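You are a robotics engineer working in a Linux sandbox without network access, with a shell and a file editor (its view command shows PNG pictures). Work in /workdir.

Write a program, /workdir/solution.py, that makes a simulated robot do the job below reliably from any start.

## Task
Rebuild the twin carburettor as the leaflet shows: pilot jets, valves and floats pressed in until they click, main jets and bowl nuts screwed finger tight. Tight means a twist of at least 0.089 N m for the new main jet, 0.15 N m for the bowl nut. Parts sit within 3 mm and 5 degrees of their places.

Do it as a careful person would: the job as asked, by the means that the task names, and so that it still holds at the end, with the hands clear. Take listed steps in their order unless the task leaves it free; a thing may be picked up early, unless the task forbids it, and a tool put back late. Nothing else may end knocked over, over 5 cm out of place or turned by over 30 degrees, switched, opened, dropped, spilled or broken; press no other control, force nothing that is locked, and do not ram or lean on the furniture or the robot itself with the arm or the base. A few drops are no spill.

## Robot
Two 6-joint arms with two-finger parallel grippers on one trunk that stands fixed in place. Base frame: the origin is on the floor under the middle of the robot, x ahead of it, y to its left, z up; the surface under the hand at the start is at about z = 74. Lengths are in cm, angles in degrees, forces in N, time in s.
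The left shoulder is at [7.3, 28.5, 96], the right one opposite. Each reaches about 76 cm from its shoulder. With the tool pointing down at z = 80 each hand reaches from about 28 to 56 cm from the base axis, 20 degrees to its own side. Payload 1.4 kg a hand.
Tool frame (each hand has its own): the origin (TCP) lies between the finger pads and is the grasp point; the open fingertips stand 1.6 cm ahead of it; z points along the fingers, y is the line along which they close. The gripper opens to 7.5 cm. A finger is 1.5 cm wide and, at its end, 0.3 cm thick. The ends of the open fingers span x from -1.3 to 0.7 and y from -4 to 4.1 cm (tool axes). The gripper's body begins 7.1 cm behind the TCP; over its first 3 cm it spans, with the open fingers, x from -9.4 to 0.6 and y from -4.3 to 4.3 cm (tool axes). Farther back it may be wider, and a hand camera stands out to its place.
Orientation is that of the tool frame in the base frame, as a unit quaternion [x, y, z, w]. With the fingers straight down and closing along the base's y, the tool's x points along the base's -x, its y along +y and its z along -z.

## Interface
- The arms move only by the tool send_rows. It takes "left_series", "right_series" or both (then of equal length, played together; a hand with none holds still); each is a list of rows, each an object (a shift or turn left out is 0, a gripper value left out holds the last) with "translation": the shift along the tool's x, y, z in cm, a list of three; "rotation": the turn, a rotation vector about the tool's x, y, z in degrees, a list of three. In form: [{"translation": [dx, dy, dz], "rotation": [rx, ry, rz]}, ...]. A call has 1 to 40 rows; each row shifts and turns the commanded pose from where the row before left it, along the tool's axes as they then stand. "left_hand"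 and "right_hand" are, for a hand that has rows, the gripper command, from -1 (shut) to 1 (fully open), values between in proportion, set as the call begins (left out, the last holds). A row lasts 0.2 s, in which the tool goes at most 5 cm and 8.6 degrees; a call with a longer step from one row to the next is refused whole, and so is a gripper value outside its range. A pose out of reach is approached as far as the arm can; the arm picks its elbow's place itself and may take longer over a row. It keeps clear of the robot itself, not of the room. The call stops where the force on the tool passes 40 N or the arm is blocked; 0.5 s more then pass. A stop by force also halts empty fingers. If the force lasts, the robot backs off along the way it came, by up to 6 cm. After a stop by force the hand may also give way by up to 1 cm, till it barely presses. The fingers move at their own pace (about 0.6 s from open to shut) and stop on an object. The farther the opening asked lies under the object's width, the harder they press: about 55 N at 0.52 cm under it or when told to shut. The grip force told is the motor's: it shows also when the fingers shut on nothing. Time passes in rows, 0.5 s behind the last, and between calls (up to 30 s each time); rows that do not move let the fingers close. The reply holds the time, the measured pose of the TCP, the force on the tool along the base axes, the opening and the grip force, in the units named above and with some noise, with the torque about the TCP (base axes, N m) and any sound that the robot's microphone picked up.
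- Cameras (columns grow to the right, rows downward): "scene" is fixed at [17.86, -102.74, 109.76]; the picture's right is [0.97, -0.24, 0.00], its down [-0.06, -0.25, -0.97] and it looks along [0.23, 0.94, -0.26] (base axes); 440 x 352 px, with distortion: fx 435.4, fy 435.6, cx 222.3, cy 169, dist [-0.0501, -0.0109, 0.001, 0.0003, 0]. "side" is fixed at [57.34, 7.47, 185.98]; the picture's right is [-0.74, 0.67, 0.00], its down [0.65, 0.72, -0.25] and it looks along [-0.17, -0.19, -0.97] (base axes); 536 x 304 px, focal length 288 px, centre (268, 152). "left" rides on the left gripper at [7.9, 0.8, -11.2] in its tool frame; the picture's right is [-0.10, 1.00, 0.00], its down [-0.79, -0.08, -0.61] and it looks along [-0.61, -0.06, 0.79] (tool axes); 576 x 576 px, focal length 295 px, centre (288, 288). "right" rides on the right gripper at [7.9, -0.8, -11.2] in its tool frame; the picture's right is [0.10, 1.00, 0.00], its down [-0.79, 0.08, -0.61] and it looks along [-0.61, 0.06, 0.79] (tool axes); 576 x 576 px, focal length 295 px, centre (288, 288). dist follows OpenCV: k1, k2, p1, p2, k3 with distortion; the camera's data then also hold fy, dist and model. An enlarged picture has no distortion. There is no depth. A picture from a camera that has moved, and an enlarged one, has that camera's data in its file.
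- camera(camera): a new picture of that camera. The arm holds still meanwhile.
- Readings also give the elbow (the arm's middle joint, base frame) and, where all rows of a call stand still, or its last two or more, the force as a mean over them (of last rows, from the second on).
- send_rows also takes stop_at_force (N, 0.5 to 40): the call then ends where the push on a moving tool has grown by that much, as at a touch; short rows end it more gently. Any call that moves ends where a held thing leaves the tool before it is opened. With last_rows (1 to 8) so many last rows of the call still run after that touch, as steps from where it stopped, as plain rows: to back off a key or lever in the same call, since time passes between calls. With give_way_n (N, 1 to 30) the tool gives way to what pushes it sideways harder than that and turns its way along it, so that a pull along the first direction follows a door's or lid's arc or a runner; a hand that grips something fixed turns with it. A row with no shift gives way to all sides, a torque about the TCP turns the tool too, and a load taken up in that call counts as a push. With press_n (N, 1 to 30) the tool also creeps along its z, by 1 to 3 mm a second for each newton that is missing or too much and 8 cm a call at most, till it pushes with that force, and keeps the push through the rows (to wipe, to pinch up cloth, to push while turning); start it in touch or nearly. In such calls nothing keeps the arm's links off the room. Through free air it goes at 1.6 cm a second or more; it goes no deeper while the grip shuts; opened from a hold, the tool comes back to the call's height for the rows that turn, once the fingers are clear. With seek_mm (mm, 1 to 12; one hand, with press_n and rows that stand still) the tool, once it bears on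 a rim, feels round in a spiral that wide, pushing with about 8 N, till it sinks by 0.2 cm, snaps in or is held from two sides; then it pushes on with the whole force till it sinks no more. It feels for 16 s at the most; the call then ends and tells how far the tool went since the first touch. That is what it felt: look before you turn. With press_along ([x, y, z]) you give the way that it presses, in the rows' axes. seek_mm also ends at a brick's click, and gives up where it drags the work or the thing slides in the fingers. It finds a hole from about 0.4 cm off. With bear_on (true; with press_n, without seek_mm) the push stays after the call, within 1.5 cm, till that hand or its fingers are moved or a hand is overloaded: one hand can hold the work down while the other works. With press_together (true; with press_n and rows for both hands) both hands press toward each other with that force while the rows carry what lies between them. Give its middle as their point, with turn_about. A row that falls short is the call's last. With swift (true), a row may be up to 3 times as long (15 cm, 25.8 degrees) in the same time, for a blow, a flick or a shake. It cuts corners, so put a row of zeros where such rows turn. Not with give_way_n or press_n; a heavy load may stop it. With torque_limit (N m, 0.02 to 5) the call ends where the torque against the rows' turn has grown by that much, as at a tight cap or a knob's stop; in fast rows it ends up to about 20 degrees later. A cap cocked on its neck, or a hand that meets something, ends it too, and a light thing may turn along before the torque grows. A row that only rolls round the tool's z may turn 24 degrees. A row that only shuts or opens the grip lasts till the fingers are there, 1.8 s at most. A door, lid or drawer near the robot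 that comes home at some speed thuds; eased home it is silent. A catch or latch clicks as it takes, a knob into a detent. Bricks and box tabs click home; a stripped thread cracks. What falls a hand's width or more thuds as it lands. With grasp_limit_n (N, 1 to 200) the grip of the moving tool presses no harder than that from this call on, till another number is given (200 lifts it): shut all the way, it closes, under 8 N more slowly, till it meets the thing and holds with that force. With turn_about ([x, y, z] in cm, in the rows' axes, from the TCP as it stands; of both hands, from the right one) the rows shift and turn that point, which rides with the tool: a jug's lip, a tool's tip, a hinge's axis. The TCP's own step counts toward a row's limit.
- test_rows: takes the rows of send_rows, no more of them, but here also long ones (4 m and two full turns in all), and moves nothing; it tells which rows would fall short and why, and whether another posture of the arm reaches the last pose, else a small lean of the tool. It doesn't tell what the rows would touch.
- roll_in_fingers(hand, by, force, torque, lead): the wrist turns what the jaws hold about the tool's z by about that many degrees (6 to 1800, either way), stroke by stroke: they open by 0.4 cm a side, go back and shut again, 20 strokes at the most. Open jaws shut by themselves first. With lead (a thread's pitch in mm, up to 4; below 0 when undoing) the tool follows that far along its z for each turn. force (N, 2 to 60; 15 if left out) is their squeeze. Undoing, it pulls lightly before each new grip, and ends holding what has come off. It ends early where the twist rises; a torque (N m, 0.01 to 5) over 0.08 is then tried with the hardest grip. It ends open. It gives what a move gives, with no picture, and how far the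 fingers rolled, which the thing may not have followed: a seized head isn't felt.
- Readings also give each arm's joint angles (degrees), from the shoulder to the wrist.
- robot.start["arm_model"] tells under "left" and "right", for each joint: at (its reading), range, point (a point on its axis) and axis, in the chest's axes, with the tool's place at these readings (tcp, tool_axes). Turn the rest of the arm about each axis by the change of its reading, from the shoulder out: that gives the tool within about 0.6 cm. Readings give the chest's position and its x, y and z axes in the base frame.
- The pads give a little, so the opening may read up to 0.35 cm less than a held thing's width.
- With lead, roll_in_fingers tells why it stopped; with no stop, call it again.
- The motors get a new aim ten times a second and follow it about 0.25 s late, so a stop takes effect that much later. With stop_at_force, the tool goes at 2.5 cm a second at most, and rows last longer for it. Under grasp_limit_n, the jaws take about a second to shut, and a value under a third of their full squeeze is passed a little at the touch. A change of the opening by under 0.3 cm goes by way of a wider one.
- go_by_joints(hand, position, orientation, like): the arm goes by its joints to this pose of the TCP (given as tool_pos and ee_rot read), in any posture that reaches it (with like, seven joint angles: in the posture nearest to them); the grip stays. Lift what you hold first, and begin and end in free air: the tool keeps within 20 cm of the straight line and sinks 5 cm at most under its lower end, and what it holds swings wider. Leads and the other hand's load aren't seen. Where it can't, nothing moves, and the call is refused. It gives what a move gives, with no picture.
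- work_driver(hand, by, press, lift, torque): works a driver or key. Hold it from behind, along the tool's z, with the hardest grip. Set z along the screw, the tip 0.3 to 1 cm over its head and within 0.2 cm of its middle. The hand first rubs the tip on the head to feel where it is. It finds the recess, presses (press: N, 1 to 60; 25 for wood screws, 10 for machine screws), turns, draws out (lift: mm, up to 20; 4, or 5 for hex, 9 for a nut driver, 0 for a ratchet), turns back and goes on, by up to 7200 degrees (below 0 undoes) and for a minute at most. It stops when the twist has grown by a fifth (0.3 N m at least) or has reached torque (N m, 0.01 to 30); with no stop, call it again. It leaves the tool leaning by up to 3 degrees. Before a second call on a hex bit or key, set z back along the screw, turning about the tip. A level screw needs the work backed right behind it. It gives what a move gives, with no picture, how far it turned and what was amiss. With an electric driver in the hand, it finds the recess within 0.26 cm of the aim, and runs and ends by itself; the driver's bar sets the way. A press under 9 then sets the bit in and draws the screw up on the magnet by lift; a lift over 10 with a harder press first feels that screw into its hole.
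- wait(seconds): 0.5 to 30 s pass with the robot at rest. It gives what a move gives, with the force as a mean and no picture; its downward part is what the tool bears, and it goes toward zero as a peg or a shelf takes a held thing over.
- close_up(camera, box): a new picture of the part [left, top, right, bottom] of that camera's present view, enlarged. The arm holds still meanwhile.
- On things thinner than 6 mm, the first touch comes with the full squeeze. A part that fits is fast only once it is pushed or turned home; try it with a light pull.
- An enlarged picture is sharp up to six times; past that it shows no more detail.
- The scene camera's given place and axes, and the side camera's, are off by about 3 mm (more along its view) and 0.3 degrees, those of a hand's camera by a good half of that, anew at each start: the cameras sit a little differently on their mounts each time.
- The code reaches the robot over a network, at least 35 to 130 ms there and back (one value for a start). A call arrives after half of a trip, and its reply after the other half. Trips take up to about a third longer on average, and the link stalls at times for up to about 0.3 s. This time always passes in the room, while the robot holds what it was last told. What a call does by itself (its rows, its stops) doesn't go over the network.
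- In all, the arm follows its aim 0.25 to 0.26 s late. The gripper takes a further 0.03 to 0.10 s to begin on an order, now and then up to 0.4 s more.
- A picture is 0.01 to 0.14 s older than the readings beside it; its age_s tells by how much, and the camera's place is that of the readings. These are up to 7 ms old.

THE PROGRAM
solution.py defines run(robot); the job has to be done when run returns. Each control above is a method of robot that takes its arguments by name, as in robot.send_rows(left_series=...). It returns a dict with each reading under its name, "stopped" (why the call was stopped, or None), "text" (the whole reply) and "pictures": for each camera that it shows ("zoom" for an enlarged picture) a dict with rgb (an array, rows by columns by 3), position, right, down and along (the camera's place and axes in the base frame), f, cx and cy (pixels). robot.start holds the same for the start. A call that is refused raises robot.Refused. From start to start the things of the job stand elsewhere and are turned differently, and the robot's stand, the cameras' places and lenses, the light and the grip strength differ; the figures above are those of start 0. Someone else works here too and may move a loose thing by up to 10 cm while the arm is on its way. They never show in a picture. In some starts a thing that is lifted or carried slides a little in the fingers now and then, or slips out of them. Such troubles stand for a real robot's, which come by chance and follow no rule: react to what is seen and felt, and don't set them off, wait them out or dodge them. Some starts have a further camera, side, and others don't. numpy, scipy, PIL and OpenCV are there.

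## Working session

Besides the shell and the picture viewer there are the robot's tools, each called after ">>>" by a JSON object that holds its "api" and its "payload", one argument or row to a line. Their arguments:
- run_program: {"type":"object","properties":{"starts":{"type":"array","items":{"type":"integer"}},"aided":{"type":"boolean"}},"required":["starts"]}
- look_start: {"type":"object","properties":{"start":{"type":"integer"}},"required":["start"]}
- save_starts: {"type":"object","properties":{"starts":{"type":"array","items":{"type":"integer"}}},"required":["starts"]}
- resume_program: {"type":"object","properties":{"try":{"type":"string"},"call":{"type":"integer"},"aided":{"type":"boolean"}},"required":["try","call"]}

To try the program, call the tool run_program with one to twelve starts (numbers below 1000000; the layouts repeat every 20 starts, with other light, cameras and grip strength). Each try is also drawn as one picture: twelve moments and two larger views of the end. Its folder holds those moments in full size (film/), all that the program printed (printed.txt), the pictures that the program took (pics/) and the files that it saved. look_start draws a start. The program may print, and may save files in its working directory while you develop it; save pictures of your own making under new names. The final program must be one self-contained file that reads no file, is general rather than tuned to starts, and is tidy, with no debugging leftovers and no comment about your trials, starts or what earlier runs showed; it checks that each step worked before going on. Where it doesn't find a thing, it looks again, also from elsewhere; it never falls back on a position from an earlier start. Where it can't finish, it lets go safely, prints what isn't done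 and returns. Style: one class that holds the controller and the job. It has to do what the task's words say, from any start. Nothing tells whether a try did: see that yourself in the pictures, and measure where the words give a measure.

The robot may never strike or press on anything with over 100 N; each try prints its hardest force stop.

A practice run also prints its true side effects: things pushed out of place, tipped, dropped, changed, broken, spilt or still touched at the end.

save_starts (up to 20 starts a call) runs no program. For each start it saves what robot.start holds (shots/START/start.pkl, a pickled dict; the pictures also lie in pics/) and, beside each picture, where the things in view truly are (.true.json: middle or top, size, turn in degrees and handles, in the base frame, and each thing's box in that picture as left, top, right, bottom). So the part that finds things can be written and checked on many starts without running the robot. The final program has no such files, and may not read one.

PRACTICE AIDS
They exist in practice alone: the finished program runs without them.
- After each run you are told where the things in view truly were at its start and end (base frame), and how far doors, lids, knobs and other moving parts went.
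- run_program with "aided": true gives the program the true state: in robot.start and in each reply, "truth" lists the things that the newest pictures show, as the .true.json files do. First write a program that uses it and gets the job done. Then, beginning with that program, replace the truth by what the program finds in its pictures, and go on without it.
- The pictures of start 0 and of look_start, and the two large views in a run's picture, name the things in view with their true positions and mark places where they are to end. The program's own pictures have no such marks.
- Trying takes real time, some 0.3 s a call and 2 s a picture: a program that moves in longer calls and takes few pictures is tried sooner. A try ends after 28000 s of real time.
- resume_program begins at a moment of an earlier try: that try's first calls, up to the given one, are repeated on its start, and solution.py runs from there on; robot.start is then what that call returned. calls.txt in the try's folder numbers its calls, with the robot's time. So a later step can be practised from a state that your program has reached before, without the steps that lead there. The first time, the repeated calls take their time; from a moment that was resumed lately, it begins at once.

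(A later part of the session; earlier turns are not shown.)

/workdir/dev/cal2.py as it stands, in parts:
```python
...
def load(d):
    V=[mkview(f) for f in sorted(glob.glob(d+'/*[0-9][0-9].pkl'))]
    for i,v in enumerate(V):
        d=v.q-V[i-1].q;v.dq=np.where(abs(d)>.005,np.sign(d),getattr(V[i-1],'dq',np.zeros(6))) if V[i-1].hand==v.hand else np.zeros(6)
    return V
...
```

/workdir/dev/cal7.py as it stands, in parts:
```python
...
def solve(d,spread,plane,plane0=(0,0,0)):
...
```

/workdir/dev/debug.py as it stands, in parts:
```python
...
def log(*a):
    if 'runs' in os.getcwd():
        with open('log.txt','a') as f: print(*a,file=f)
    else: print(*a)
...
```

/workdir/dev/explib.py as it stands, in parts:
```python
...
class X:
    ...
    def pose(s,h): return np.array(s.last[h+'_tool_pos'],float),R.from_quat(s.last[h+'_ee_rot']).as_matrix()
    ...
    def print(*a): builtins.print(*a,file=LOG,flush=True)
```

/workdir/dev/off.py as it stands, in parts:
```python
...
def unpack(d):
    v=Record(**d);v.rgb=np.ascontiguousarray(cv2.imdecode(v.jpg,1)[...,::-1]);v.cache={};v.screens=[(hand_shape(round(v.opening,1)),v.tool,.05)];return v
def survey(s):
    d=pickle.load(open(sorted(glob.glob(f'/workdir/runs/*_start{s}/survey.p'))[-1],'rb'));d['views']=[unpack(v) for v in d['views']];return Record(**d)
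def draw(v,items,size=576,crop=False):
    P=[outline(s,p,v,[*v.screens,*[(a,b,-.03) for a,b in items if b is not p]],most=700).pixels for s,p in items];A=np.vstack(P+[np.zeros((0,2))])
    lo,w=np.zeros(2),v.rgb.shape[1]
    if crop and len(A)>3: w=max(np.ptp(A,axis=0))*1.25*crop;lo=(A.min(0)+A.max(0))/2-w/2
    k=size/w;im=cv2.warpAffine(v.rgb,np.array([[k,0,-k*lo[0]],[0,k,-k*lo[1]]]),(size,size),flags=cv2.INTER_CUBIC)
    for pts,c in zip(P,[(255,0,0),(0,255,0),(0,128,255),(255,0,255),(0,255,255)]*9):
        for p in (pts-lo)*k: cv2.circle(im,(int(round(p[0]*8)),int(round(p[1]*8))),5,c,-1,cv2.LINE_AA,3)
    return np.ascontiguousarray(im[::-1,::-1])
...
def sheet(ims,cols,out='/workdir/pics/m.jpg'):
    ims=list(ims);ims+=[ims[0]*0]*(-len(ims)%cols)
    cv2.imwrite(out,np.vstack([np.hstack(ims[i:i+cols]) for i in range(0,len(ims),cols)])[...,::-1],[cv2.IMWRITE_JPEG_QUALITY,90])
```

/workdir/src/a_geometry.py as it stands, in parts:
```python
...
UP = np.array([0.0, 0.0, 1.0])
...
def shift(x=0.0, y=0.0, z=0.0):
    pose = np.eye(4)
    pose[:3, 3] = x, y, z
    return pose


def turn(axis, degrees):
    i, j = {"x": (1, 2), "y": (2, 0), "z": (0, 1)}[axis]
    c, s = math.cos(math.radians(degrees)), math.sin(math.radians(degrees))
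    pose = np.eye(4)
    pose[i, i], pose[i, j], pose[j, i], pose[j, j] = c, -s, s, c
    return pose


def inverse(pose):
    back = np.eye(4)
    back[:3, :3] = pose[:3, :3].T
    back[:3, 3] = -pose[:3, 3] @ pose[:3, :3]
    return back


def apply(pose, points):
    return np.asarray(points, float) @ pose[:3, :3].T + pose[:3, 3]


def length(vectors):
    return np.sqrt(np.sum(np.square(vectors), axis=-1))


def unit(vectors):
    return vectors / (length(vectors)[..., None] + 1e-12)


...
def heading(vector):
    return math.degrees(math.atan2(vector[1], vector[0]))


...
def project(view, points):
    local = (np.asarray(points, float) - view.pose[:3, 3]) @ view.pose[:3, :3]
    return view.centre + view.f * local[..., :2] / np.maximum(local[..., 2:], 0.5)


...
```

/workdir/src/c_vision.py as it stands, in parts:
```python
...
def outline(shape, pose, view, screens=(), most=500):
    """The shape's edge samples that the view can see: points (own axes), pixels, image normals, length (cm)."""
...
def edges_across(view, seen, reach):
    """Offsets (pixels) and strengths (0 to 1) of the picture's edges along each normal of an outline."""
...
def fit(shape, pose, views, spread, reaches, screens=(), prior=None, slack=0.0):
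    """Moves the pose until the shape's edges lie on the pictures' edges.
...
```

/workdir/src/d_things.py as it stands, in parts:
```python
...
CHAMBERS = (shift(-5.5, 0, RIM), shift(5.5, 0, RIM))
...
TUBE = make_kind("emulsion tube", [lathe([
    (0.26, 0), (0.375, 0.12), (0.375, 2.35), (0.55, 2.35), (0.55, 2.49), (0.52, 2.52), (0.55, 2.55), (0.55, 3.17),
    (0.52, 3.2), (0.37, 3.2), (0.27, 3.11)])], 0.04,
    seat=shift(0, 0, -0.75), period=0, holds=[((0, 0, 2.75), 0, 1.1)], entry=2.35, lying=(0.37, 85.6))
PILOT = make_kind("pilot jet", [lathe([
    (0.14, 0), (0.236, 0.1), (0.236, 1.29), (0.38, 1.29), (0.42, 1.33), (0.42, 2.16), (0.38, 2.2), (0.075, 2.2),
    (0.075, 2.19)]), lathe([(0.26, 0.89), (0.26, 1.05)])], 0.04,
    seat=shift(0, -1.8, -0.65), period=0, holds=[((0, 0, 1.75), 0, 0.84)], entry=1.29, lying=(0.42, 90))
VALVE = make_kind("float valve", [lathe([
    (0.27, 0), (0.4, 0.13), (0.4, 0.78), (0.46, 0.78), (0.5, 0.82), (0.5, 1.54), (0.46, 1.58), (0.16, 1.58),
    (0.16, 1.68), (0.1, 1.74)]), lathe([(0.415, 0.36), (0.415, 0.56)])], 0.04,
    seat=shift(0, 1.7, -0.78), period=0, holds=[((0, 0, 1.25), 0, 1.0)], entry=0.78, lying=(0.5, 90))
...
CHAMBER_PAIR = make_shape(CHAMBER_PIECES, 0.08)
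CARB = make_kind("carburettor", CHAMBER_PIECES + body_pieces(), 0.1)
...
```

>>> {"api": "run_program", "payload": {
  "starts": [0,1,13],
  "aided": true
}}

```text
start 0: the program ran to its end; ended at 364 s after 243 calls; force stops 0; side effects: none; picture: runs/014_start0/film.png
truly, at the start (base frame, cm): twin carburettor middle [48.5, -12.5, 80.2], turned -84.0 degrees; emulsion tube middle [34.5, -1.5, 75.6], turned 40.0 degrees; bowl gasket middle [52.8, 9.0, 75.9], turned -90.0 degrees; carburettor bowl middle [52.8, 19.0, 76.5], turned -90.0 degrees; emulsion tube middle [42.3, -45.9, 76.4], turned -88.0 degrees; bowl gasket middle [51.5, -41.1, 75.9], turned -89.0 degrees; carburettor bowl middle [51.3, -31.1, 76.5], turned -89.0 degrees; new main jet middle [37.2, 16.2, 77.5], turned -90.0 degrees; new pilot jet middle [44.2, 25.9, 75.1], turned 86.0 degrees; float valve middle [33.0, 2.1, 74.9], turned -16.0 degrees; carburettor float middle [53.0, 32.1, 75.2], turned 165.0 degrees; bowl nut middle [31.1, 23.2, 75.9], turned -47.0 degrees; new main jet middle [35.7, -34.2, 77.5], turned -89.0 degrees; new pilot jet middle [32.8, -49.2, 75.1], turned 151.0 degrees; float valve middle [31.0, -31.7, 74.9], turned -65.0 degrees; carburettor float middle [33.9, -10.6, 75.2], turned -166.0 degrees
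truly, at the end (base frame, cm): twin carburettor middle [48.5, -12.5, 80.2], turned -84.0 degrees; emulsion tube middle [48.0, -7.0, 85.7], turned -77.0 degrees; bowl gasket middle [52.8, 9.0, 75.9], turned -90.0 degrees; carburettor bowl middle [52.8, 19.0, 76.5], turned -90.0 degrees; emulsion tube middle [42.3, -45.9, 76.4], turned -88.0 degrees; bowl gasket middle [51.5, -41.1, 75.9], turned -89.0 degrees; carburettor bowl middle [51.3, -31.1, 76.5], turned -89.0 degrees; new main jet middle [37.2, 16.2, 77.5], turned -90.0 degrees; new pilot jet middle [44.2, 25.9, 75.1], turned 86.0 degrees; float valve middle [33.0, 2.1, 74.9], turned -16.0 degrees; carburettor float middle [53.0, 32.1, 75.2], turned 165.0 degrees; bowl nut middle [31.1, 23.2, 75.9], turned -47.0 degrees; new main jet middle [35.7, -34.2, 77.5], turned -89.0 degrees; new pilot jet middle [46.1, -7.2, 85.3], turned 65.0 degrees; float valve middle [31.0, -31.7, 74.9], turned -65.0 degrees; carburettor float middle [33.9, -10.6, 75.2], turned -166.0 degrees

start 1: the program ran to its end; ended at 360 s after 244 calls; force stops 0; side effects: none; picture: runs/014_start1/film.png
truly, at the start (base frame, cm): twin carburettor middle [47.2, -1.5, 80.2], turned -98.0 degrees; emulsion tube middle [26.4, 2.2, 75.6], turned 69.0 degrees; bowl gasket middle [47.8, 19.0, 75.9], turned -90.0 degrees; carburettor bowl middle [51.7, 35.6, 76.3], turned -177.0 degrees; emulsion tube middle [26.9, 12.8, 75.6], turned -176.0 degrees; bowl gasket middle [47.8, -31.0, 75.9], turned -90.0 degrees; carburettor bowl middle [47.8, -21.0, 76.5], turned -90.0 degrees; new main jet middle [32.2, 26.2, 77.5], turned -90.0 degrees; new pilot jet middle [27.7, 34.6, 75.1], turned -110.0 degrees; float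 valve middle [31.4, 5.9, 74.9], turned 146.0 degrees; carburettor float middle [40.3, 29.9, 76.0], turned 29.0 degrees; bowl nut middle [29.3, -3.9, 75.9], turned 84.0 degrees; new main jet middle [32.2, -23.8, 77.5], turned -90.0 degrees; new pilot jet middle [37.0, -13.9, 75.1], turned 106.0 degrees; float valve middle [26.7, -32.1, 74.9], turned -56.0 degrees; carburettor float middle [31.7, -43.4, 75.2], turned -136.0 degrees
truly, at the end (base frame, cm): twin carburettor middle [47.2, -1.5, 80.2], turned -98.0 degrees; emulsion tube middle [48.0, 3.9, 85.7], turned -115.0 degrees; bowl gasket middle [47.8, 19.0, 75.9], turned -90.0 degrees; carburettor bowl middle [51.7, 35.6, 76.3], turned -177.0 degrees; emulsion tube middle [26.9, 12.8, 75.6], turned -176.0 degrees; bowl gasket middle [47.8, -31.0, 75.9], turned -90.0 degrees; carburettor bowl middle [47.8, -21.0, 76.5], turned -90.0 degrees; new main jet middle [32.2, 26.2, 77.5], turned -90.0 degrees; new pilot jet middle [46.9, 3.7, 85.3], turned 40.0 degrees; float valve middle [31.4, 5.9, 74.9], turned 146.0 degrees; carburettor float middle [40.3, 29.9, 76.0], turned 29.0 degrees; bowl nut middle [29.3, -3.9, 75.9], turned 84.0 degrees; new main jet middle [32.2, -23.8, 77.5], turned -90.0 degrees; new pilot jet middle [37.0, -13.9, 75.1], turned 106.0 degrees; float valve middle [26.7, -32.1, 74.9], turned -56.0 degrees; carburettor float middle [31.7, -43.4, 75.2], turned -136.0 degrees

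start 13: the program ran to its end; ended at 352 s after 242 calls; force stops 0; side effects: none; picture: runs/014_start13/film.png
truly, at the start (base frame, cm): twin carburettor middle [42.2, -0.8, 80.2], turned -88.0 degrees; emulsion tube middle [29.6, 22.8, 76.4], turned 140.0 degrees; bowl gasket middle [42.8, 19.0, 75.9], turned -90.0 degrees; carburettor bowl middle [43.6, 35.1, 76.4], turned -167.0 degrees; emulsion tube middle [27.9, -40.3, 75.6], turned -113.0 degrees; bowl gasket middle [41.1, -30.3, 75.9], turned -85.0 degrees; carburettor bowl middle [40.2, -20.3, 76.5], turned -85.0 degrees; new main jet middle [27.2, 26.2, 77.5], turned -90.0 degrees; new pilot jet middle [24.7, 12.4, 75.1], turned -112.0 degrees; float valve middle [36.5, 34.9, 74.9], turned -167.0 degrees; carburettor float middle [26.7, 40.4, 75.2], turned -96.0 degrees; bowl nut middle [27.6, 6.4, 75.9], turned -72.0 degrees; new main jet middle [25.0, -24.5, 77.5], turned -85.0 degrees; new pilot jet middle [35.5, -39.1, 75.1], turned 143.0 degrees; float valve middle [30.7, -29.6, 75.7], turned -83.0 degrees; carburettor float middle [25.7, -0.1, 75.2], turned 107.0 degrees
truly, at the end (base frame, cm): twin carburettor middle [42.2, -0.8, 80.2], turned -88.0 degrees; emulsion tube middle [43.2, 2.7, 85.0], turned 5.0 degrees; bowl gasket middle [42.8, 19.0, 75.9], turned -90.0 degrees; carburettor bowl middle [43.6, 35.1, 76.4], turned -167.0 degrees; emulsion tube middle [27.9, -40.3, 75.6], turned -113.0 degrees; bowl gasket middle [41.1, -30.3, 75.9], turned -85.0 degrees; carburettor bowl middle [40.2, -20.3, 76.5], turned -85.0 degrees; new main jet middle [27.2, 26.2, 77.5], turned -90.0 degrees; new pilot jet middle [39.7, 3.8, 85.1], turned -164.0 degrees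; float valve middle [36.5, 34.9, 74.9], turned -167.0 degrees; carburettor float middle [26.7, 40.4, 75.2], turned -96.0 degrees; bowl nut middle [27.6, 6.4, 75.9], turned -72.0 degrees; new main jet middle [25.0, -24.5, 77.5], turned -85.0 degrees; new pilot jet middle [35.5, -39.1, 75.1], turned 143.0 degrees; float valve middle [30.7, -29.6, 75.7], turned -83.0 degrees; carburettor float middle [25.7, -0.1, 75.2], turned 107.0 degrees
```

```bash
cd /workdir && for d in runs/014_*; do echo $d; egrep 'TRIAL|====|held|seek|SEEK|after|#|SEATED|truth' $d/log.txt | cut -c1-260; tail -3 $d/printed.txt; done
```

```text
runs/014_start0
52 t99 ===== emulsion tube 0 [np.float64(5.5), np.float64(5.5)] right room 1.5 0.13 q [ 45.  50. -11.  51.  -0.   5.] [ 24.  48. -32.  73.  -0. 108.] cpu 0.35
67 t125 held [-0.02  0.12  0.04] [ 0.68 -0.82  0.  ] share 0.67 len 15.1
72 t128 held [-0.  0.  0.] [-0.04  0.04 -0.  ] share 0.65 len 15.1
79 t136 TRIAL emu (0, 0) [-0.03 -0.06  2.77] [-0.03  0.08  2.42] [-0.03  0.08  1.15] [ 0.29 -0.44  0.31]
86 t145 TRIAL emu (0.17, 0) [0.21 0.01 2.75] [0.22 0.07 2.3 ] [0.09 0.1  1.08] [0.84 0.42 0.45]
92 t153 TRIAL emu (-0.17, 0) [-0.14 -0.    2.49] [-0.17  0.04  2.27] [-0.08  0.06  1.13] [ 0.56 -0.17  0.27]
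98 t162 TRIAL emu (0, 0.17) [-0.01  0.19  2.81] [-0.02  0.23  2.25] [0.02 0.12 0.81] [-0.15  0.05  0.3 ]
105 t171 TRIAL emu (0, -0.17) [ 0.02 -0.14  2.74] [ 0.04 -0.17  2.41] [-0.03  0.03  1.31] [ 0.76 -0.02  0.24]
111 t179 TRIAL emu (0.28, 0) [ 0.31 -0.04  2.53] [0.3  0.07 2.39] [0.04 0.07 1.65] [-0.18  0.2   0.79]
119 t189 TRIAL emu (-0.28, 0) [-0.42 -0.01  2.66] [-0.45  0.11  2.43] [-0.59  0.08  2.36] [ 0.94 -0.22  5.47]
127 t200 TRIAL emu (0, 0.28) [0.09 0.39 2.9 ] [0.08 0.26 2.29] [0.1  0.17 0.89] [0.26 0.35 0.27]
135 t210 TRIAL emu (0, -0.28) [-0.05 -0.23  2.8 ] [-0.06 -0.21  2.39] [-0.06 -0.21  2.32] [ 0.95 -0.21  6.79]
137 t212 held [-0.   -0.01 -0.01] [-0.46 -0.24 -0.  ] share 0.63 len 15.4
140 t216 before seek [0.12 0.27 2.59] [-0.04 -0.23 -0.1   0.28 -0.19  0.23]
   # 141 send_rows None ['the right tool went since the first touch: [0.06, 0.1, 0.0]']
141 t235 SEEK [-0.06  0.16 -0.01] [-1.7  -1.58  7.32]
142 t236 after [-0.08  0.15 -0.03] [-3.66 -2.68  9.46]
143 t236 held [-0.    0.04  0.1 ] [ 0.23 -0.9  -0.  ] share 0.54 len 15.3
147 t240 SEATED [-0.06  0.03  0.15 -1.59 -0.28  0.2 ]
147 t240 truth [([48.0, -7.0, 85.7], [84.1, 87.4], -77.0, 4), ([42.3, -45.9, 76.4], [74.8, 78.0], -88.0, 0)]
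147 t240 ===== pilot jet 0 [np.float64(7.4), np.float64(4.2)] right room 1.43 0.18 q [-44.  29.  31.  30.  -0.  91.] [  35.   44.  -22.   68.   -0. -106.] cpu 0.43
161 t268 held [-0.    0.01  0.04] [0.26 0.21 0.  ] share 0.61 len 6.7
166 t270 held [ 0. -0.  0.] [-0.08 -0.02 -0.  ] share 0.64 len 6.7
172 t277 TRIAL pil (0, 0) [-0.02 -0.01  1.49] [-0.05 -0.08  1.42] [-0.06 -0.16  1.25] [0.13 0.94 5.11]
178 t285 TRIAL pil (0.17, 0) [0.15 0.01 1.79] [ 0.13 -0.03  1.27] [0.05 0.11 0.5 ] [ 0.13 -0.22  0.56]
186 t295 TRIAL pil (-0.17, 0) [-0.23  0.05  1.56] [-0.24  0.04  1.36] [-0.3  -0.05  1.26] [-0.39  0.27  3.83]
194 t304 TRIAL pil (0, 0.17) [0.13 0.15 1.48] [0.08 0.02 1.42] [0.05 0.1  0.82] [ 0.11 -0.47  0.23]
200 t312 TRIAL pil (0, -0.17) [ 0.01 -0.13  1.59] [ 0.   -0.21  1.27] [-0.01 -0.23  1.21] [0.27 0.22 4.91]
206 t320 TRIAL pil (0.28, 0) [0.31 0.   1.57] [ 0.35 -0.04  1.32] [ 0.32 -0.06  1.24] [0.41 0.32 5.61]
214 t329 TRIAL pil (-0.28, 0) [-0.26  0.11  1.42] [-0.23  0.13  1.25] [-0.22  0.13  1.12] [-0.04  1.46  3.93]
222 t339 TRIAL pil (0, 0.28) [0.01 0.34 1.54] [-0.02  0.32  1.28] [0.01 0.18 0.64] [0.51 0.05 0.34]
230 t349 TRIAL pil (0, -0.28) [ 0.06 -0.24  1.55] [ 0.01 -0.29  1.3 ] [-0.05 -0.29  1.23] [0.09 0.54 5.45]
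232 t351 held [0.   0.   0.01] [ 0.1  -0.11  0.  ] share 0.64 len 6.7
236 t355 before seek [0.03 0.29 1.54] [ 0.25 -4.48 -6.11 10.91  0.14  0.39]
   # 237 send_rows stopped in row 2 (right hand): it sank and bears again, or is held from two sides; the commanded pose is now the measured one ['the right tool went since the first touch: [-0.05, -0.05, -0.06]', 'stopped in row 2 (right hand): it sank and be
237 t359 SEEK [-0.12  0.21  0.15] [-0.23  0.05  6.19]
   # 238 send_rows None ['heard: snap']
238 t360 after [-0.11  0.14  0.11] [ 0.56 -0.05 -1.22]
239 t360 held [ 0.12 -0.06  0.19] [-1.48 -1.03 -0.  ] share 0.47 len 6.9
243 t364 SEATED [  0.1    0.19   0.28  -0.03  -4.44 148.92]
243 t364 truth [([44.2, 25.9, 75.1], [74.0, 76.2], 86.0, 0), ([46.1, -7.2, 85.3], [84.2, 86.4], 65.0, 0)]
runs/014_start1
52 t98 ===== emulsion tube 0 [np.float64(5.2), np.float64(5.2)] left room 1.5 0.13 q [-60.  35.  16.  38.  -0.  37.] [ -28.   50.  -35.   74.    0. -109.] cpu 0.43
69 t129 held [-0.02 -0.03  0.08] [-0.87 -0.44  0.  ] share 0.56 len 15.0
74 t131 held [-0.01 -0.02  0.03] [-0.02  0.11  0.  ] share 0.58 len 15.0
79 t138 TRIAL emu (0, 0) [0.09 0.08 2.72] [ 0.06 -0.01  2.39] [-0.03  0.    0.93] [ 0.43 -0.46  0.12]
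86 t147 TRIAL emu (0.17, 0) [0.28 0.02 2.4 ] [ 0.29 -0.02  2.38] [ 0.26 -0.04  2.31] [-0.61  0.58  5.14]
94 t157 TRIAL emu (-0.17, 0) [-0.31  0.03  2.67] [-0.33  0.03  2.3 ] [-0.26  0.04  0.89] [0.49 0.17 0.15]
102 t167 TRIAL emu (0, 0.17) [0.11 0.08 2.66] [0.08 0.04 2.32] [-0.01  0.01  1.  ] [ 0.84 -0.62  0.54]
110 t177 TRIAL emu (0, -0.17) [ 0.05 -0.15  2.4 ] [ 0.   -0.11  2.31] [-0.06 -0.08  1.15] [ 0.52 -0.68 -0.11]
118 t187 TRIAL emu (0.28, 0) [ 0.27 -0.1   2.83] [ 0.33 -0.1   2.41] [ 0.29 -0.11  2.32] [0.28 0.33 5.35]
125 t196 TRIAL emu (-0.28, 0) [-0.31 -0.01  2.54] [-0.31 -0.02  2.3 ] [-0.26  0.03  1.35] [1.29 0.51 0.48]
133 t206 TRIAL emu (0, 0.28) [0.04 0.35 2.48] [0.04 0.36 2.41] [-0.06  0.38  2.34] [ 0.52 -0.3   4.66]
140 t215 TRIAL emu (0, -0.28) [ 0.07 -0.28  2.54] [ 0.05 -0.28  2.37] [ 0.07 -0.28  2.3 ] [0.14 0.25 5.21]
142 t217 held [ 0.01  0.02 -0.02] [ 0.42  0.66 -0.  ] share 0.57 len 14.8
143 t219 before seek [0.11 0.3  2.48] [-0.01  0.67 -1.89  1.47 -0.15  0.18]
   # 144 send_rows stopped in row 2 (left hand): it sank and bears again, or is held from two sides; the commanded pose is now the measured one ['the left tool went since the first touch: [0.27, -0.22, -2.27]', 'stopped in row 2 (left hand): it sank and bears 
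144 t224 SEEK [-0.25  0.06  0.1 ] [0.27 0.47 4.88]
145 t226 after [-0.2   0.05  0.08] [ 0.2  -0.01 -0.01]
146 t226 held [-0.01 -0.09  0.1 ] [ 0.89 -1.17 -0.  ] share 0.45 len 15.2
150 t229 SEATED [  0.18  -0.01   0.24   0.98  -1.53 -15.57]
150 t229 truth [([48.0, 3.9, 85.7], [84.1, 87.3], -114.0, 0), ([26.9, 12.8, 75.6], [74.0, 77.2], -176.0, 0)]
150 t229 ===== pilot jet 0 [np.float64(4.2), np.float64(4.8)] left room 1.37 0.17 q [ 22.  16.  52.  23.   0. -47.] [-39.  46. -25.  69.  -0. 105.] cpu 0.64
163 t253 held [0.06 0.05 0.01] [0.56 0.04 0.  ] share 0.58 len 7.2
168 t255 held [0.02 0.01 0.04] [-0.19 -0.05 -0.  ] share 0.57 len 7.2
174 t262 TRIAL pil (0, 0) [-0.01  0.04  1.52] [-0.03  0.05  1.23] [-0.08  0.03  0.21] [ 1.31 -0.45  1.15]
181 t270 TRIAL pil (0.17, 0) [ 0.19 -0.03  1.63] [ 0.24 -0.09  1.25] [0.17 0.06 1.21] [ 0.42 -0.77  4.25]
187 t278 TRIAL pil (-0.17, 0) [-0.14 -0.05  1.59] [-0.21 -0.04  1.17] [-0.18  0.02  0.39] [-0.35 -0.09  0.28]
195 t287 TRIAL pil (0, 0.17) [ 0.01 -0.01  1.3 ] [0.01 0.06 1.28] [-0.04  0.12  0.69] [ 0.81 -0.41  0.22]
203 t296 TRIAL pil (0, -0.17) [ 0.06 -0.22  1.51] [ 0.03 -0.16  1.37] [-0.07  0.01  0.83] [ 0.9  -0.99  1.9 ]
209 t304 TRIAL pil (0.28, 0) [ 0.3  -0.01  1.72] [0.33 0.01 1.24] [0.23 0.03 1.19] [ 0.16 -0.22  6.02]
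217 t314 TRIAL pil (-0.28, 0) [-0.38  0.01  1.53] [-0.39 -0.08  1.26] [-0.36  0.02  1.07] [-0.21 -1.41  2.97]
225 t323 TRIAL pil (0, 0.28) [0.02 0.37 1.68] [0.04 0.39 1.27] [0.01 0.4  1.22] [ 0.1  -0.46  3.58]
233 t332 TRIAL pil (0, -0.28) [-0.03 -0.39  1.53] [-0.08 -0.31  1.38] [-0.13 -0.24  1.24] [ 0.75 -1.11  4.64]
235 t334 held [-0.03 -0.02 -0.05] [-0.15  0.09 -0.  ] share 0.58 len 7.2
237 t336 before seek [0.08 0.27 1.67] [-0.5   0.86 -7.77  8.14 -0.03 -0.62]
   # 238 send_rows stopped in row 2 (left hand): it sank and bears again, or is held from two sides; the commanded pose is now the measured one ['the left tool went since the first touch: [0.4, -0.04, -1.07]', 'stopped in row 2 (left hand): it sank and bears a
238 t354 SEEK [-0.48  0.73  0.13] [-1.1   0.13  7.95]
239 t356 after [-0.46  0.75  0.11] [ 0.57 -0.36  0.41]
240 t356 held [0.03 0.   0.03] [-0.76 -0.26 -0.  ] share 0.43 len 7.0
244 t359 SEATED [  0.43   0.92   0.1    1.51  -6.33 135.13]
244 t359 truth [([46.9, 3.7, 85.3], [84.2, 86.4], 40.0, 3), ([37.0, -13.9, 75.1], [74.0, 76.2], 106.0, 0)]
runs/014_start13
52 t97 ===== emulsion tube 0 [np.float64(5.4), np.float64(5.8)] left room 0.37 0.13 q [-14.  18.  43.  30.   0. -20.] [-41.  35.  -9.  64.  -0. 106.] cpu 0.39
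64 t119 held [0.06 0.04 0.13] [0.07 0.17 0.  ] share 0.57 len 15.0
68 t120 held [-0.02 -0.   -0.03] [ 0.14 -0.07 -0.  ] share 0.55 len 15.0
73 t127 TRIAL emu (0, 0) [0.01 0.04 2.77] [-0.02  0.06  2.4 ] [-0.06  0.07  1.33] [-0.29 -0.04  0.07]
79 t135 TRIAL emu (0.17, 0) [ 0.16 -0.05  2.7 ] [0.17 0.06 2.39] [0.22 0.16 2.23] [-0.09 -0.24  6.46]
87 t145 TRIAL emu (-0.17, 0) [-0.21 -0.01  2.66] [-0.26 -0.04  2.38] [-0.22 -0.02  1.31] [0.   0.41 0.3 ]
92 t152 TRIAL emu (0, 0.17) [0.01 0.15 2.65] [0.05 0.07 2.22] [-0.02  0.08  1.14] [-0.14 -0.11  0.58]
99 t161 TRIAL emu (0, -0.17) [ 0.03 -0.16  2.63] [-0.05 -0.17  2.32] [-0.12 -0.04  1.03] [ 0.33 -0.54  0.05]
107 t172 TRIAL emu (0.28, 0) [ 0.27 -0.05  2.62] [ 0.32 -0.03  2.33] [ 0.23 -0.03  2.23] [-0.08 -0.94  7.08]
115 t182 TRIAL emu (-0.28, 0) [-0.22 -0.12  2.41] [-0.22 -0.13  2.22] [-0.21 -0.06  1.3 ] [-0.14 -0.33  0.25]
123 t192 TRIAL emu (0, 0.28) [0.11 0.28 2.61] [0.11 0.28 2.27] [0.01 0.3  2.19] [-0.4  -0.46  7.21]
128 t200 TRIAL emu (0, -0.28) [-0.02 -0.31  2.82] [-0.03 -0.31  2.5 ] [-0.1  -0.36  2.25] [ 0.15 -1.56  6.47]
130 t202 held [ 0.   -0.    0.02] [-0.36  0.19  0.  ] share 0.59 len 15.0
134 t205 before seek [0.18 0.27 2.72] [ 0.56  0.42 -0.91  1.09  0.1   0.46]
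   # 135 send_rows None ['the left tool went since the first touch: [0.18, -0.09, -0.01]']
135 t223 SEEK [0.05 0.72 2.14] [-1.76  0.42  7.84]
136 t224 after [0.03 0.73 2.14] [-1.38  1.43  8.34]
137 t224 held [-0.01 -0.   -0.  ] [-0.33  0.27  0.  ] share 0.54 len 15.0
141 t228 SEATED [ 0.64  0.34  2.14  1.67 -1.29 76.26]
141 t228 truth [([43.2, 2.7, 85.0], [83.6, 86.4], 5.0, 65), ([27.9, -40.3, 75.6], [74.0, 77.2], -113.0, 0)]
141 t228 ===== pilot jet 0 [np.float64(4.1), np.float64(4.2)] left room 1.2 0.18 q [-53.  21.  43.  26.  -0.  43.] [-43.  33.  -3.  60.   0. 105.] cpu 0.82
157 t248 held [-0.04 -0.04  0.01] [ 0.66  0.15 -0.  ] share 0.56 len 6.6
161 t249 held [-0.    0.   -0.01] [-0.35  0.05  0.  ] share 0.58 len 6.8
168 t257 TRIAL pil (0, 0) [ 0.08 -0.08  1.54] [0.03 0.08 1.39] [0.03 0.12 1.09] [0.5  0.35 1.81]
174 t264 TRIAL pil (0.17, 0) [ 0.18 -0.04  1.64] [0.2  0.07 1.35] [0.21 0.11 1.14] [ 0.01 -0.17  4.77]
182 t273 TRIAL pil (-0.17, 0) [-0.17  0.08  1.49] [-0.15 -0.05  1.15] [-0.16 -0.01  0.49] [ 0.61 -0.33  0.16]
190 t283 TRIAL pil (0, 0.17) [0.09 0.13 1.62] [0.05 0.19 1.24] [0.04 0.23 1.12] [ 0.56 -1.27  6.22]
198 t292 TRIAL pil (0, -0.17) [-0.1  -0.3   1.58] [-0.09 -0.25  1.29] [-0.12 -0.03  0.61] [ 0.53 -0.6   0.25]
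206 t301 TRIAL pil (0.28, 0) [0.27 0.04 1.63] [0.29 0.07 1.31] [0.25 0.12 1.13] [-0.85 -0.02  5.14]
214 t310 TRIAL pil (-0.28, 0) [-0.23 -0.1   1.39] [-0.27 -0.11  1.29] [-0.27  0.05  1.  ] [-0.62 -0.82  3.04]
222 t320 TRIAL pil (0, 0.28) [0.13 0.2  1.47] [0.1  0.27 1.28] [0.03 0.24 1.13] [ 0.35 -0.99  6.19]
230 t329 TRIAL pil (0, -0.28) [-0.08 -0.18  1.79] [-0.07 -0.11  1.14] [-0.12 -0.01  0.32] [-0.02 -0.15  0.45]
232 t331 held [-0. -0. -0.] [-0.35 -0.31  0.  ] share 0.54 len 6.9
235 t334 before seek [0.14 0.26 1.63] [ 2.35 -0.99 -6.15  8.11 -0.4   2.32]
   # 236 send_rows stopped in row 2 (left hand): it sank and bears again, or is held from two sides; the commanded pose is now the measured one ['the left tool went since the first touch: [-0.8, -0.21, -1.25]', 'stopped in row 2 (left hand): it sank and bears 
236 t348 SEEK [ 0.61  0.08 -0.06] [-1.38  0.28  7.85]
237 t349 after [ 0.61  0.37 -0.09] [ 0.43 -0.46  0.28]
238 t349 held [0.11 0.07 0.18] [-1.22  1.66 -0.  ] share 0.48 len 7.4
242 t352 SEATED [  0.65  -0.4    0.01   1.21   4.09 -74.91]
242 t352 truth [([39.7, 3.8, 85.1], [84.0, 86.2], -164.0, 0), ([35.5, -39.1, 75.1], [74.0, 76.2], 143.0, 0)]
```

```bash
cd /workdir; rm -f pics/m.jpg; ls runs/014_start0/v runs/014_start1/v | grep jpg | tr '\n' ' '; cat > /tmp/t.py <<'E'
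exec(open('/workdir/dev/off.py').read())
ims=[]
for f,sh in [('014_start0/v/0071_carb',CHAMBER_PAIR),('014_start0/v/0072_held',TUBE.shape),('014_start1/v/0150_locate',TUBE.shape),('014_start0/v/0166_held',PILOT.shape)]:
    p,b,a=pickle.load(open(f'runs/{f}.p','rb'));v=unpack(p);ims.append(draw(v,[(sh,a)],700,crop=1.0 if sh is not CHAMBER_PAIR else False))
sheet(ims,2)
E
python /tmp/t.py
```

```text
0054_locate.jpg 0059_locate.jpg 0067_held.jpg 0068_carb.jpg 0071_carb.jpg 0072_held.jpg 0137_held.jpg 0143_held.jpg 0146_carb.jpg 0147_locate.jpg 0149_locate.jpg 0155_locate.jpg 0161_held.jpg 0162_carb.jpg 0165_carb.jpg 0166_held.jpg 0232_held.jpg 0239_held.jpg 0242_carb.jpg 0243_locate.jpg 0054_locate.jpg 0059_locate.jpg 0069_held.jpg 0070_carb.jpg 0073_carb.jpg 0074_held.jpg 0142_held.jpg 0146_held.jpg 0149_carb.jpg 0150_locate.jpg 0152_locate.jpg 0156_locate.jpg 0163_held.jpg 0164_carb.jpg 0167_carb.jpg 0168_held.jpg 0235_held.jpg 0240_held.jpg 0243_carb.jpg 0244_locate.jpg 
```

View /workdir/pics/m.jpg

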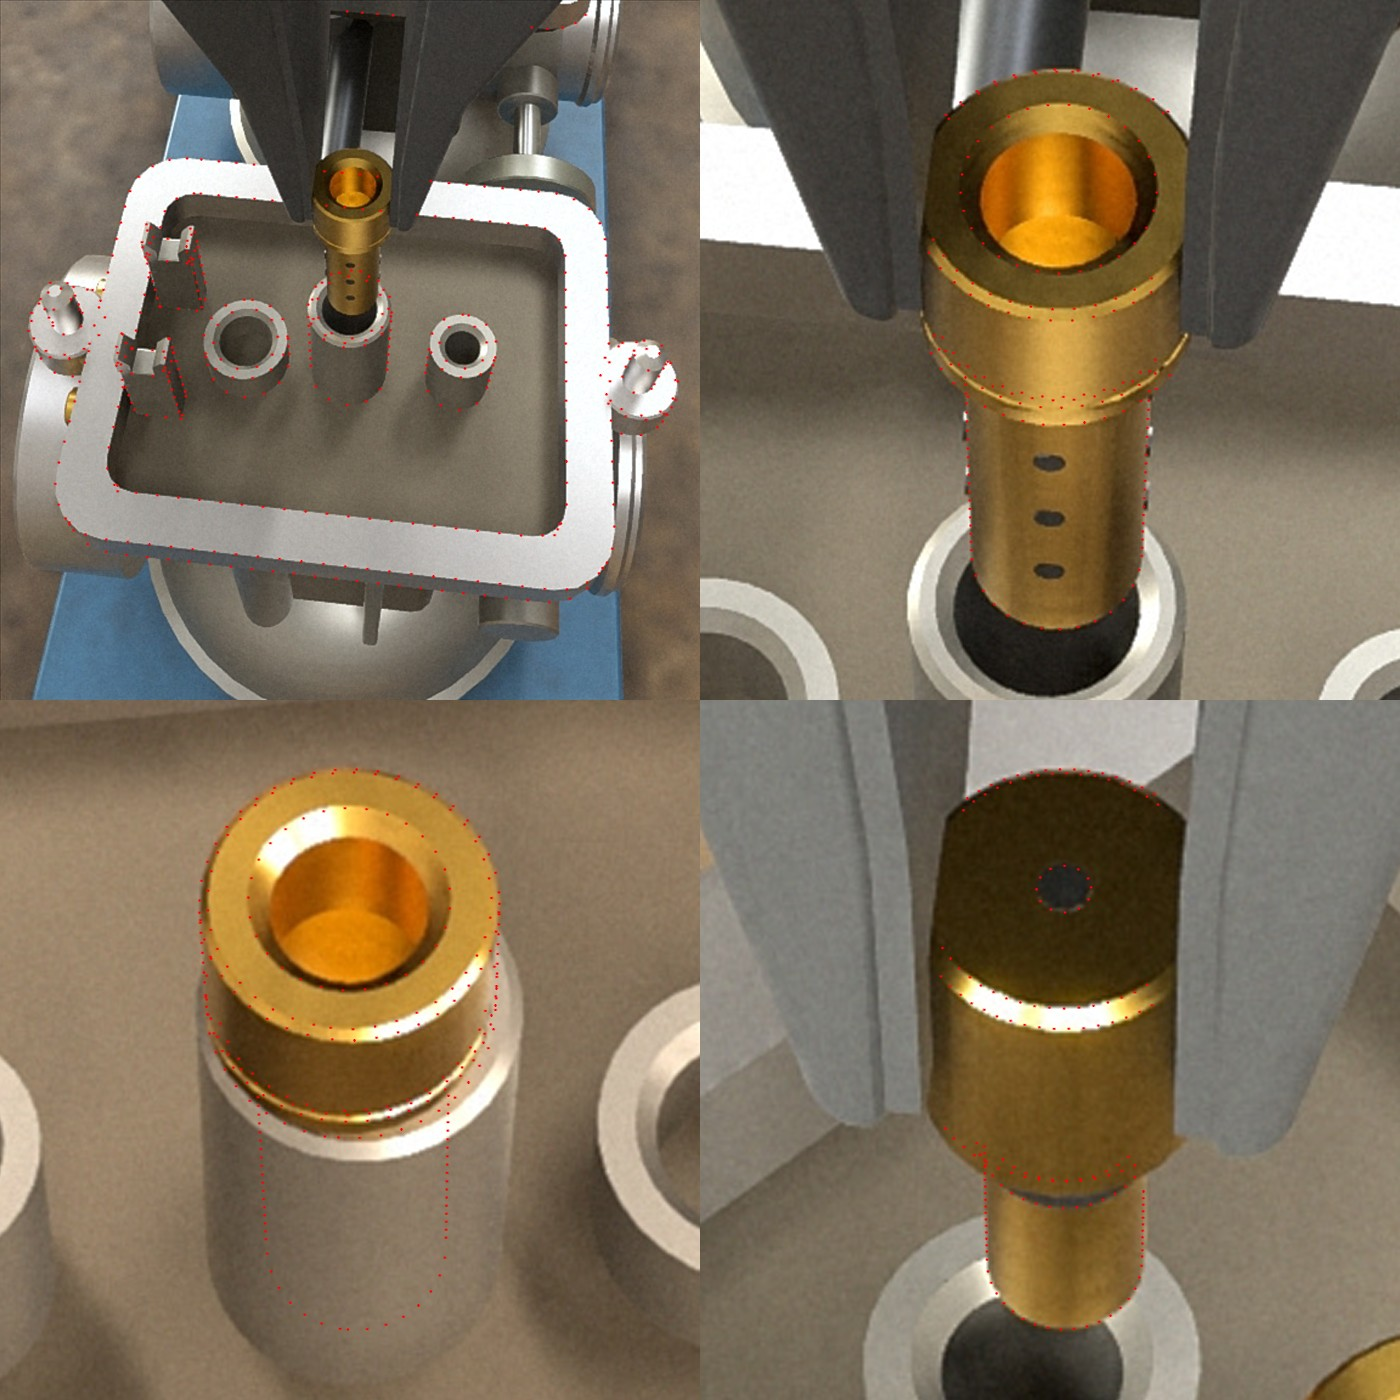

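```bash
cd /workdir && python - <<'E'
p='src/d_things.py';s=open(p).read()
s=s.replace('''    (0.26, 0), (0.375, 0.12), (0.375, 2.35), (0.55, 2.35), (0.55, 2.49), (0.52, 2.52), (0.55, 2.55), (0.55, 3.17),
''','''    (0.26, 0), (0.375, 0.12), (0.375, 2.3), (0.55, 2.3), (0.55, 2.42), (0.52, 2.45), (0.55, 2.48), (0.55, 3.17),
''').replace("seat=shift(0, 0, -0.75), period=0, holds=[((0, 0, 2.75), 0, 1.1)], entry=2.35","seat=shift(0, 0, -0.7), period=0, holds=[((0, 0, 2.75), 0, 1.1)], entry=2.3")
s=s.replace("(0.236, 1.29), (0.38, 1.29), (0.42, 1.33)","(0.236, 1.2), (0.38, 1.2), (0.42, 1.24)").replace("-0.65), period=0, holds=[((0, 0, 1.75), 0, 0.84)], entry=1.29","-0.6), period=0, holds=[((0, 0, 1.75), 0, 0.84)], entry=1.2")
open(p,'w').write(s)
E
cat > dev/rings.py <<'E'
exec(open('/workdir/dev/off.py').read())
def saved(pattern,kind,tags=('held','locate'),minshare=.5):
    out=[]
    for lg in sorted(glob.glob(f'/workdir/runs/{pattern}/log.txt')):
        cur=None
        for l in open(lg):
            w=l.split()
            if '=====' in l: cur=kind.name in l or kind is CARB
            elif cur and len(w)>2 and w[2] in tags and 'share' in w and float(w[w.index('share')+1])>minshare:
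                p,b,a=pickle.load(open(lg[:-7]+'v/%04d_%s.p'%(int(w[0]),w[2]),'rb'));out.append((unpack(p),b,a,w[2],lg.split('/')[-2]+'/'+w[0]))
    return out
def rings(shape,items,spread=[.4,.4,.4,2,2,0],reach=.03,key=None):
    acc={};D=[]
    for v,b,a,tag,n in items:
        f=fit(shape,a,[v],spread if tag=='held' else [*spread[:3],.3,.3,spread[5]],(.08,.04,.02,.02),prior=b);D.append([length((f.pose-v.pose)[:3,3])-length((b-v.pose)[:3,3]),f.share])
        o=outline(shape,f.pose,v,v.screens,most=1500);z=v.f/apply(inverse(v.pose),f.pose[:3,3])[2]
        off,st=edges_across(v,o,max(3,reach*z));w=st*np.exp(-.5*(off/(.6*reach*z))**2);k=np.arange(len(w)),w.argmax(1);e,w=off[k]/z,w[k]
        rad=unit(o.points*[1,1,0]);d=lambda u:np.sum((project(v,apply(f.pose,o.points+.01*u))-o.pixels)*o.normals,1)/.01/z
        for p,*row in zip(o.points,d(rad),d(UP),e,w):
            i=np.argmin(length(shape.points-p));vert=abs(shape.tangents[i,2])>.3
            acc.setdefault((round(float(length(p[:2])),2),'side' if vert else round(float(p[2]),2)),[]).append(row)
        v.cache={}
    for k,r in sorted(acc.items(),key=str):
        r=np.array(r)
        if len(r)>8*len(items):
            A=r[:,:2];W=r[:,3];H=(A.T*W)@A+np.eye(2)*.5;print(k,len(r),'w %.2f'%W.mean(),'dr,dz',np.round(np.linalg.solve(H,(A.T*W)@r[:,2])*100,1),'sd',np.round(np.sqrt(np.diag(np.linalg.inv(H))),1))
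    D=np.array(D);print('depth vs prior',D[:,0],'share',D[:,1].mean())
E
cat > /tmp/t.py <<'E'
exec(open('/workdir/dev/rings.py').read())
print({t['name']:t['size'] for t in survey(0).truth})
for k in(TUBE,PILOT,VALVE):
    I=[i for i in saved('01[14]_*',k,minshare=.55) if i[3]=='held' or i[2][2,3]<80];print(k.name,[i[3][0] for i in I]);rings(k.shape,I)
E
python /tmp/t.py
```

```text
{'twin carburettor': [22.4, 12.4, 12.4], 'emulsion tube': [1.1, 1.1, 3.2], 'bowl gasket': [6.6, 10.4, 0.2], 'carburettor bowl': [6.6, 10.4, 3.5], 'new main jet': [1.0, 0.9, 1.5], 'new pilot jet': [0.8, 0.8, 2.2], 'float valve': [1.0, 1.0, 1.7], 'carburettor float': [4.7, 5.9, 2.4], 'bowl nut': [2.5, 2.5, 3.9]}
emulsion tube ['l', 'l', 'h', 'l', 'l', 'h', 'l', 'l', 'h', 'h', 'h', 'l', 'l', 'h', 'h', 'h', 'l', 'h', 'h']
(0.37, 0.12) 539 w 0.85 dr,dz [ 0.1 -0.3] sd [0.1 0.3]
(0.37, 3.2) 1102 w 0.76 dr,dz [0.6 0.6] sd [0.  0.1]
(0.38, 'side') 1348 w 0.74 dr,dz [-0. -0.] sd [0.  1.4]
(0.52, 2.45) 598 w 0.68 dr,dz [0.8 0.5] sd [0.2 0.4]
(0.52, 3.2) 1281 w 0.87 dr,dz [0.1 0.4] sd [0.  0.1]
(0.55, 'side') 361 w 0.86 dr,dz [-0.4  0. ] sd [0.  1.4]
(0.55, 2.3) 645 w 0.53 dr,dz [-0.5  1.7] sd [0.1 0.3]
(0.55, 2.42) 705 w 0.72 dr,dz [0.5 2.4] sd [0.1 0.2]
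(0.55, 2.48) 628 w 0.73 dr,dz [0.4 2.1] sd [0.1 0.3]
(0.55, 3.17) 1293 w 0.84 dr,dz [ 0.  -1.4] sd [0.  0.1]
depth vs prior [ 0.22  0.04 -0.02 -0.16  0.04 -0.06  0.16  0.03 -0.1   0.   -0.   -0.04  0.01 -0.05  0.03  0.08  0.41 -0.14  0.03] share 0.6337260081501938
pilot jet ['l', 'l', 'h', 'l', 'l', 'l', 'l', 'h', 'h', 'h', 'l', 'l', 'h', 'h', 'h', 'l', 'l', 'h', 'h']
(0.07, 2.2) 228 w 0.88 dr,dz [-0.1  0.6] sd [0.1 0.1]
(0.24, 'side') 576 w 0.74 dr,dz [-0.  0.] sd [0.  1.4]
(0.24, 0.1) 236 w 0.92 dr,dz [-0.  -0.3] sd [0.1 0.3]
(0.26, 0.89) 284 w 0.73 dr,dz [ 0.4 -0.1] sd [0.2 0.3]
(0.38, 2.2) 900 w 0.83 dr,dz [0.1 0.8] sd [0.  0.1]
(0.42, 'side') 460 w 0.85 dr,dz [-0.4  0. ] sd [0.  1.4]
(0.42, 1.24) 453 w 0.86 dr,dz [-0.1  0.1] sd [0.1 0.2]
(0.42, 2.16) 898 w 0.86 dr,dz [ 0.  -0.9] sd [0.  0.1]
depth vs prior [-0.27  0.   -0.09 -0.51  0.06 -0.36  0.04 -0.02  0.02  0.01 -0.02 -0.02 -0.06 -0.04  0.08 -0.02 -0.01  0.03  0.02] share 0.7236678110283901
float valve ['l', 'l', 'h', 'h', 'l', 'l', 'h', 'h']
(0.1, 1.74) 128 w 0.78 dr,dz [0.1 0.4] sd [0.1 0.2]
(0.16, 1.58) 200 w 0.57 dr,dz [-0.   0.2] sd [0.1 0.2]
(0.16, 1.68) 200 w 0.74 dr,dz [-0.  -0.5] sd [0.1 0.2]
(0.4, 'side') 134 w 0.58 dr,dz [0.6 0. ] sd [0.1 1.4]
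(0.4, 0.13) 234 w 0.82 dr,dz [-0.5 -1.1] sd [0.2 0.4]
(0.41, 0.36) 233 w 0.92 dr,dz [0.2 0.8] sd [0.2 0.3]
(0.41, 0.56) 227 w 0.81 dr,dz [-0.5 -0. ] sd [0.2 0.4]
(0.46, 1.58) 454 w 0.87 dr,dz [-0.   0.3] sd [0.1 0.1]
(0.5, 'side') 144 w 0.73 dr,dz [0. 0.] sd [0.1 1.4]
(0.5, 0.82) 231 w 0.66 dr,dz [ 0.3 -0.5] sd [0.2 0.4]
(0.5, 1.54) 477 w 0.82 dr,dz [-0.1 -0.5] sd [0.1 0.1]
depth vs prior [ 0.46 -0.06 -0.07  0.02  0.06 -0.05  0.01 -0.02] share 0.6916519893444307
```

```bash
cd /workdir && python - <<'E'
p='src/d_things.py';s=open(p).read()
s=s.replace('''(0.55, 2.42), (0.52, 2.45), (0.55, 2.48), (0.55, 3.17),
    (0.52, 3.2), (0.37, 3.2), (0.27, 3.11)''','''(0.55, 2.44), (0.52, 2.47), (0.55, 2.5), (0.55, 3.155),
    (0.52, 3.2), (0.375, 3.2), (0.275, 3.1)''')
s=s.replace("(0.42, 2.16), (0.38, 2.2)","(0.42, 2.15), (0.38, 2.2)")
s=s.replace("(0.27, 0), (0.4, 0.13), (0.4, 0.78)","(0.28, 0), (0.4, 0.12), (0.4, 0.78)")
open(p,'w').write(s)
E
cat > /tmp/t.py <<'E'
exec(open('/workdir/dev/rings.py').read())
for k in(TUBE,PILOT,VALVE):
    print(k.name)
    for v,b,a,tag,n in saved('01[14]_*',k,minshare=.5):
        if tag=='locate':
            scr=[]
            if a[2,3]>80:
                p,_,C=pickle.load(open('runs/%s/v/%04d_carb.p'%(n.split('/')[0],int(n.split('/')[1])-1),'rb'));scr=[(CHAMBER_PAIR,C,-.01)]
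            f=fit(k.shape,a,[v],[.5,.5,.5,.3,.3,0],(.08,.04,.02,.02),scr)
            if a[2,3]>80:
                d=min([(f.pose-C@c@k.seat)[:3,3]+(f.pose-C)[:3,2]*k.height for c in CHAMBERS],key=length);print('   seated',n,turn('z',90-heading(v.tool[:3,1]))[:3,:3]@d,'%.2f'%f.share)
            else: print('  ',n,'z %.2f %.2f'%(f.pose[2,3],f.share))
E
python /tmp/t.py
```

```text
emulsion tube
   011_start0/54 z 74.04 0.71
   011_start0/58 z 74.02 0.69
   seated 011_start0/86 [-0.06 -0.02  0.03] 0.76
   011_start0/88 z 74.95 0.70
   011_start0/93 z 74.95 0.72
   seated 011_start0/119 [-0.09 -0.07  0.12] 0.69
   014_start0/54 z 74.06 0.72
   014_start0/59 z 74.03 0.70
   seated 014_start0/147 [-0.06  0.12  0.07] 0.69
   014_start1/54 z 74.13 0.67
   014_start1/59 z 74.11 0.67
   seated 014_start1/150 [-0.05  0.05  0.11] 0.68
   014_start13/54 z 74.83 0.64
pilot jet
   011_start0/122 z 74.10 0.76
   011_start0/126 z 74.06 0.80
   011_start0/159 z 74.06 0.73
   011_start0/163 z 73.99 0.63
   seated 011_start0/189 [0.02 0.   0.02] 0.77
   014_start0/149 z 74.08 0.76
   014_start0/155 z 74.09 0.77
   seated 014_start0/243 [-0.1  -0.    0.25] 0.63
   014_start1/152 z 74.21 0.74
   014_start1/156 z 74.18 0.74
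   seated 014_start1/244 [-0.22  0.79  0.02] 0.55
   014_start13/143 z 74.03 0.70
   014_start13/148 z 74.03 0.74
   seated 014_start13/242 [ 0.82  0.39 -0.05] 0.57
float valve
   011_start0/192 z 73.95 0.70
   011_start0/197 z 73.96 0.68
   seated 011_start0/223 [-0.06 -0.02  0.53] 0.63
   011_start0/225 z 74.05 0.69
   011_start0/230 z 74.08 0.72
   seated 011_start0/253 [-0.02 -0.01  0.45] 0.69
```

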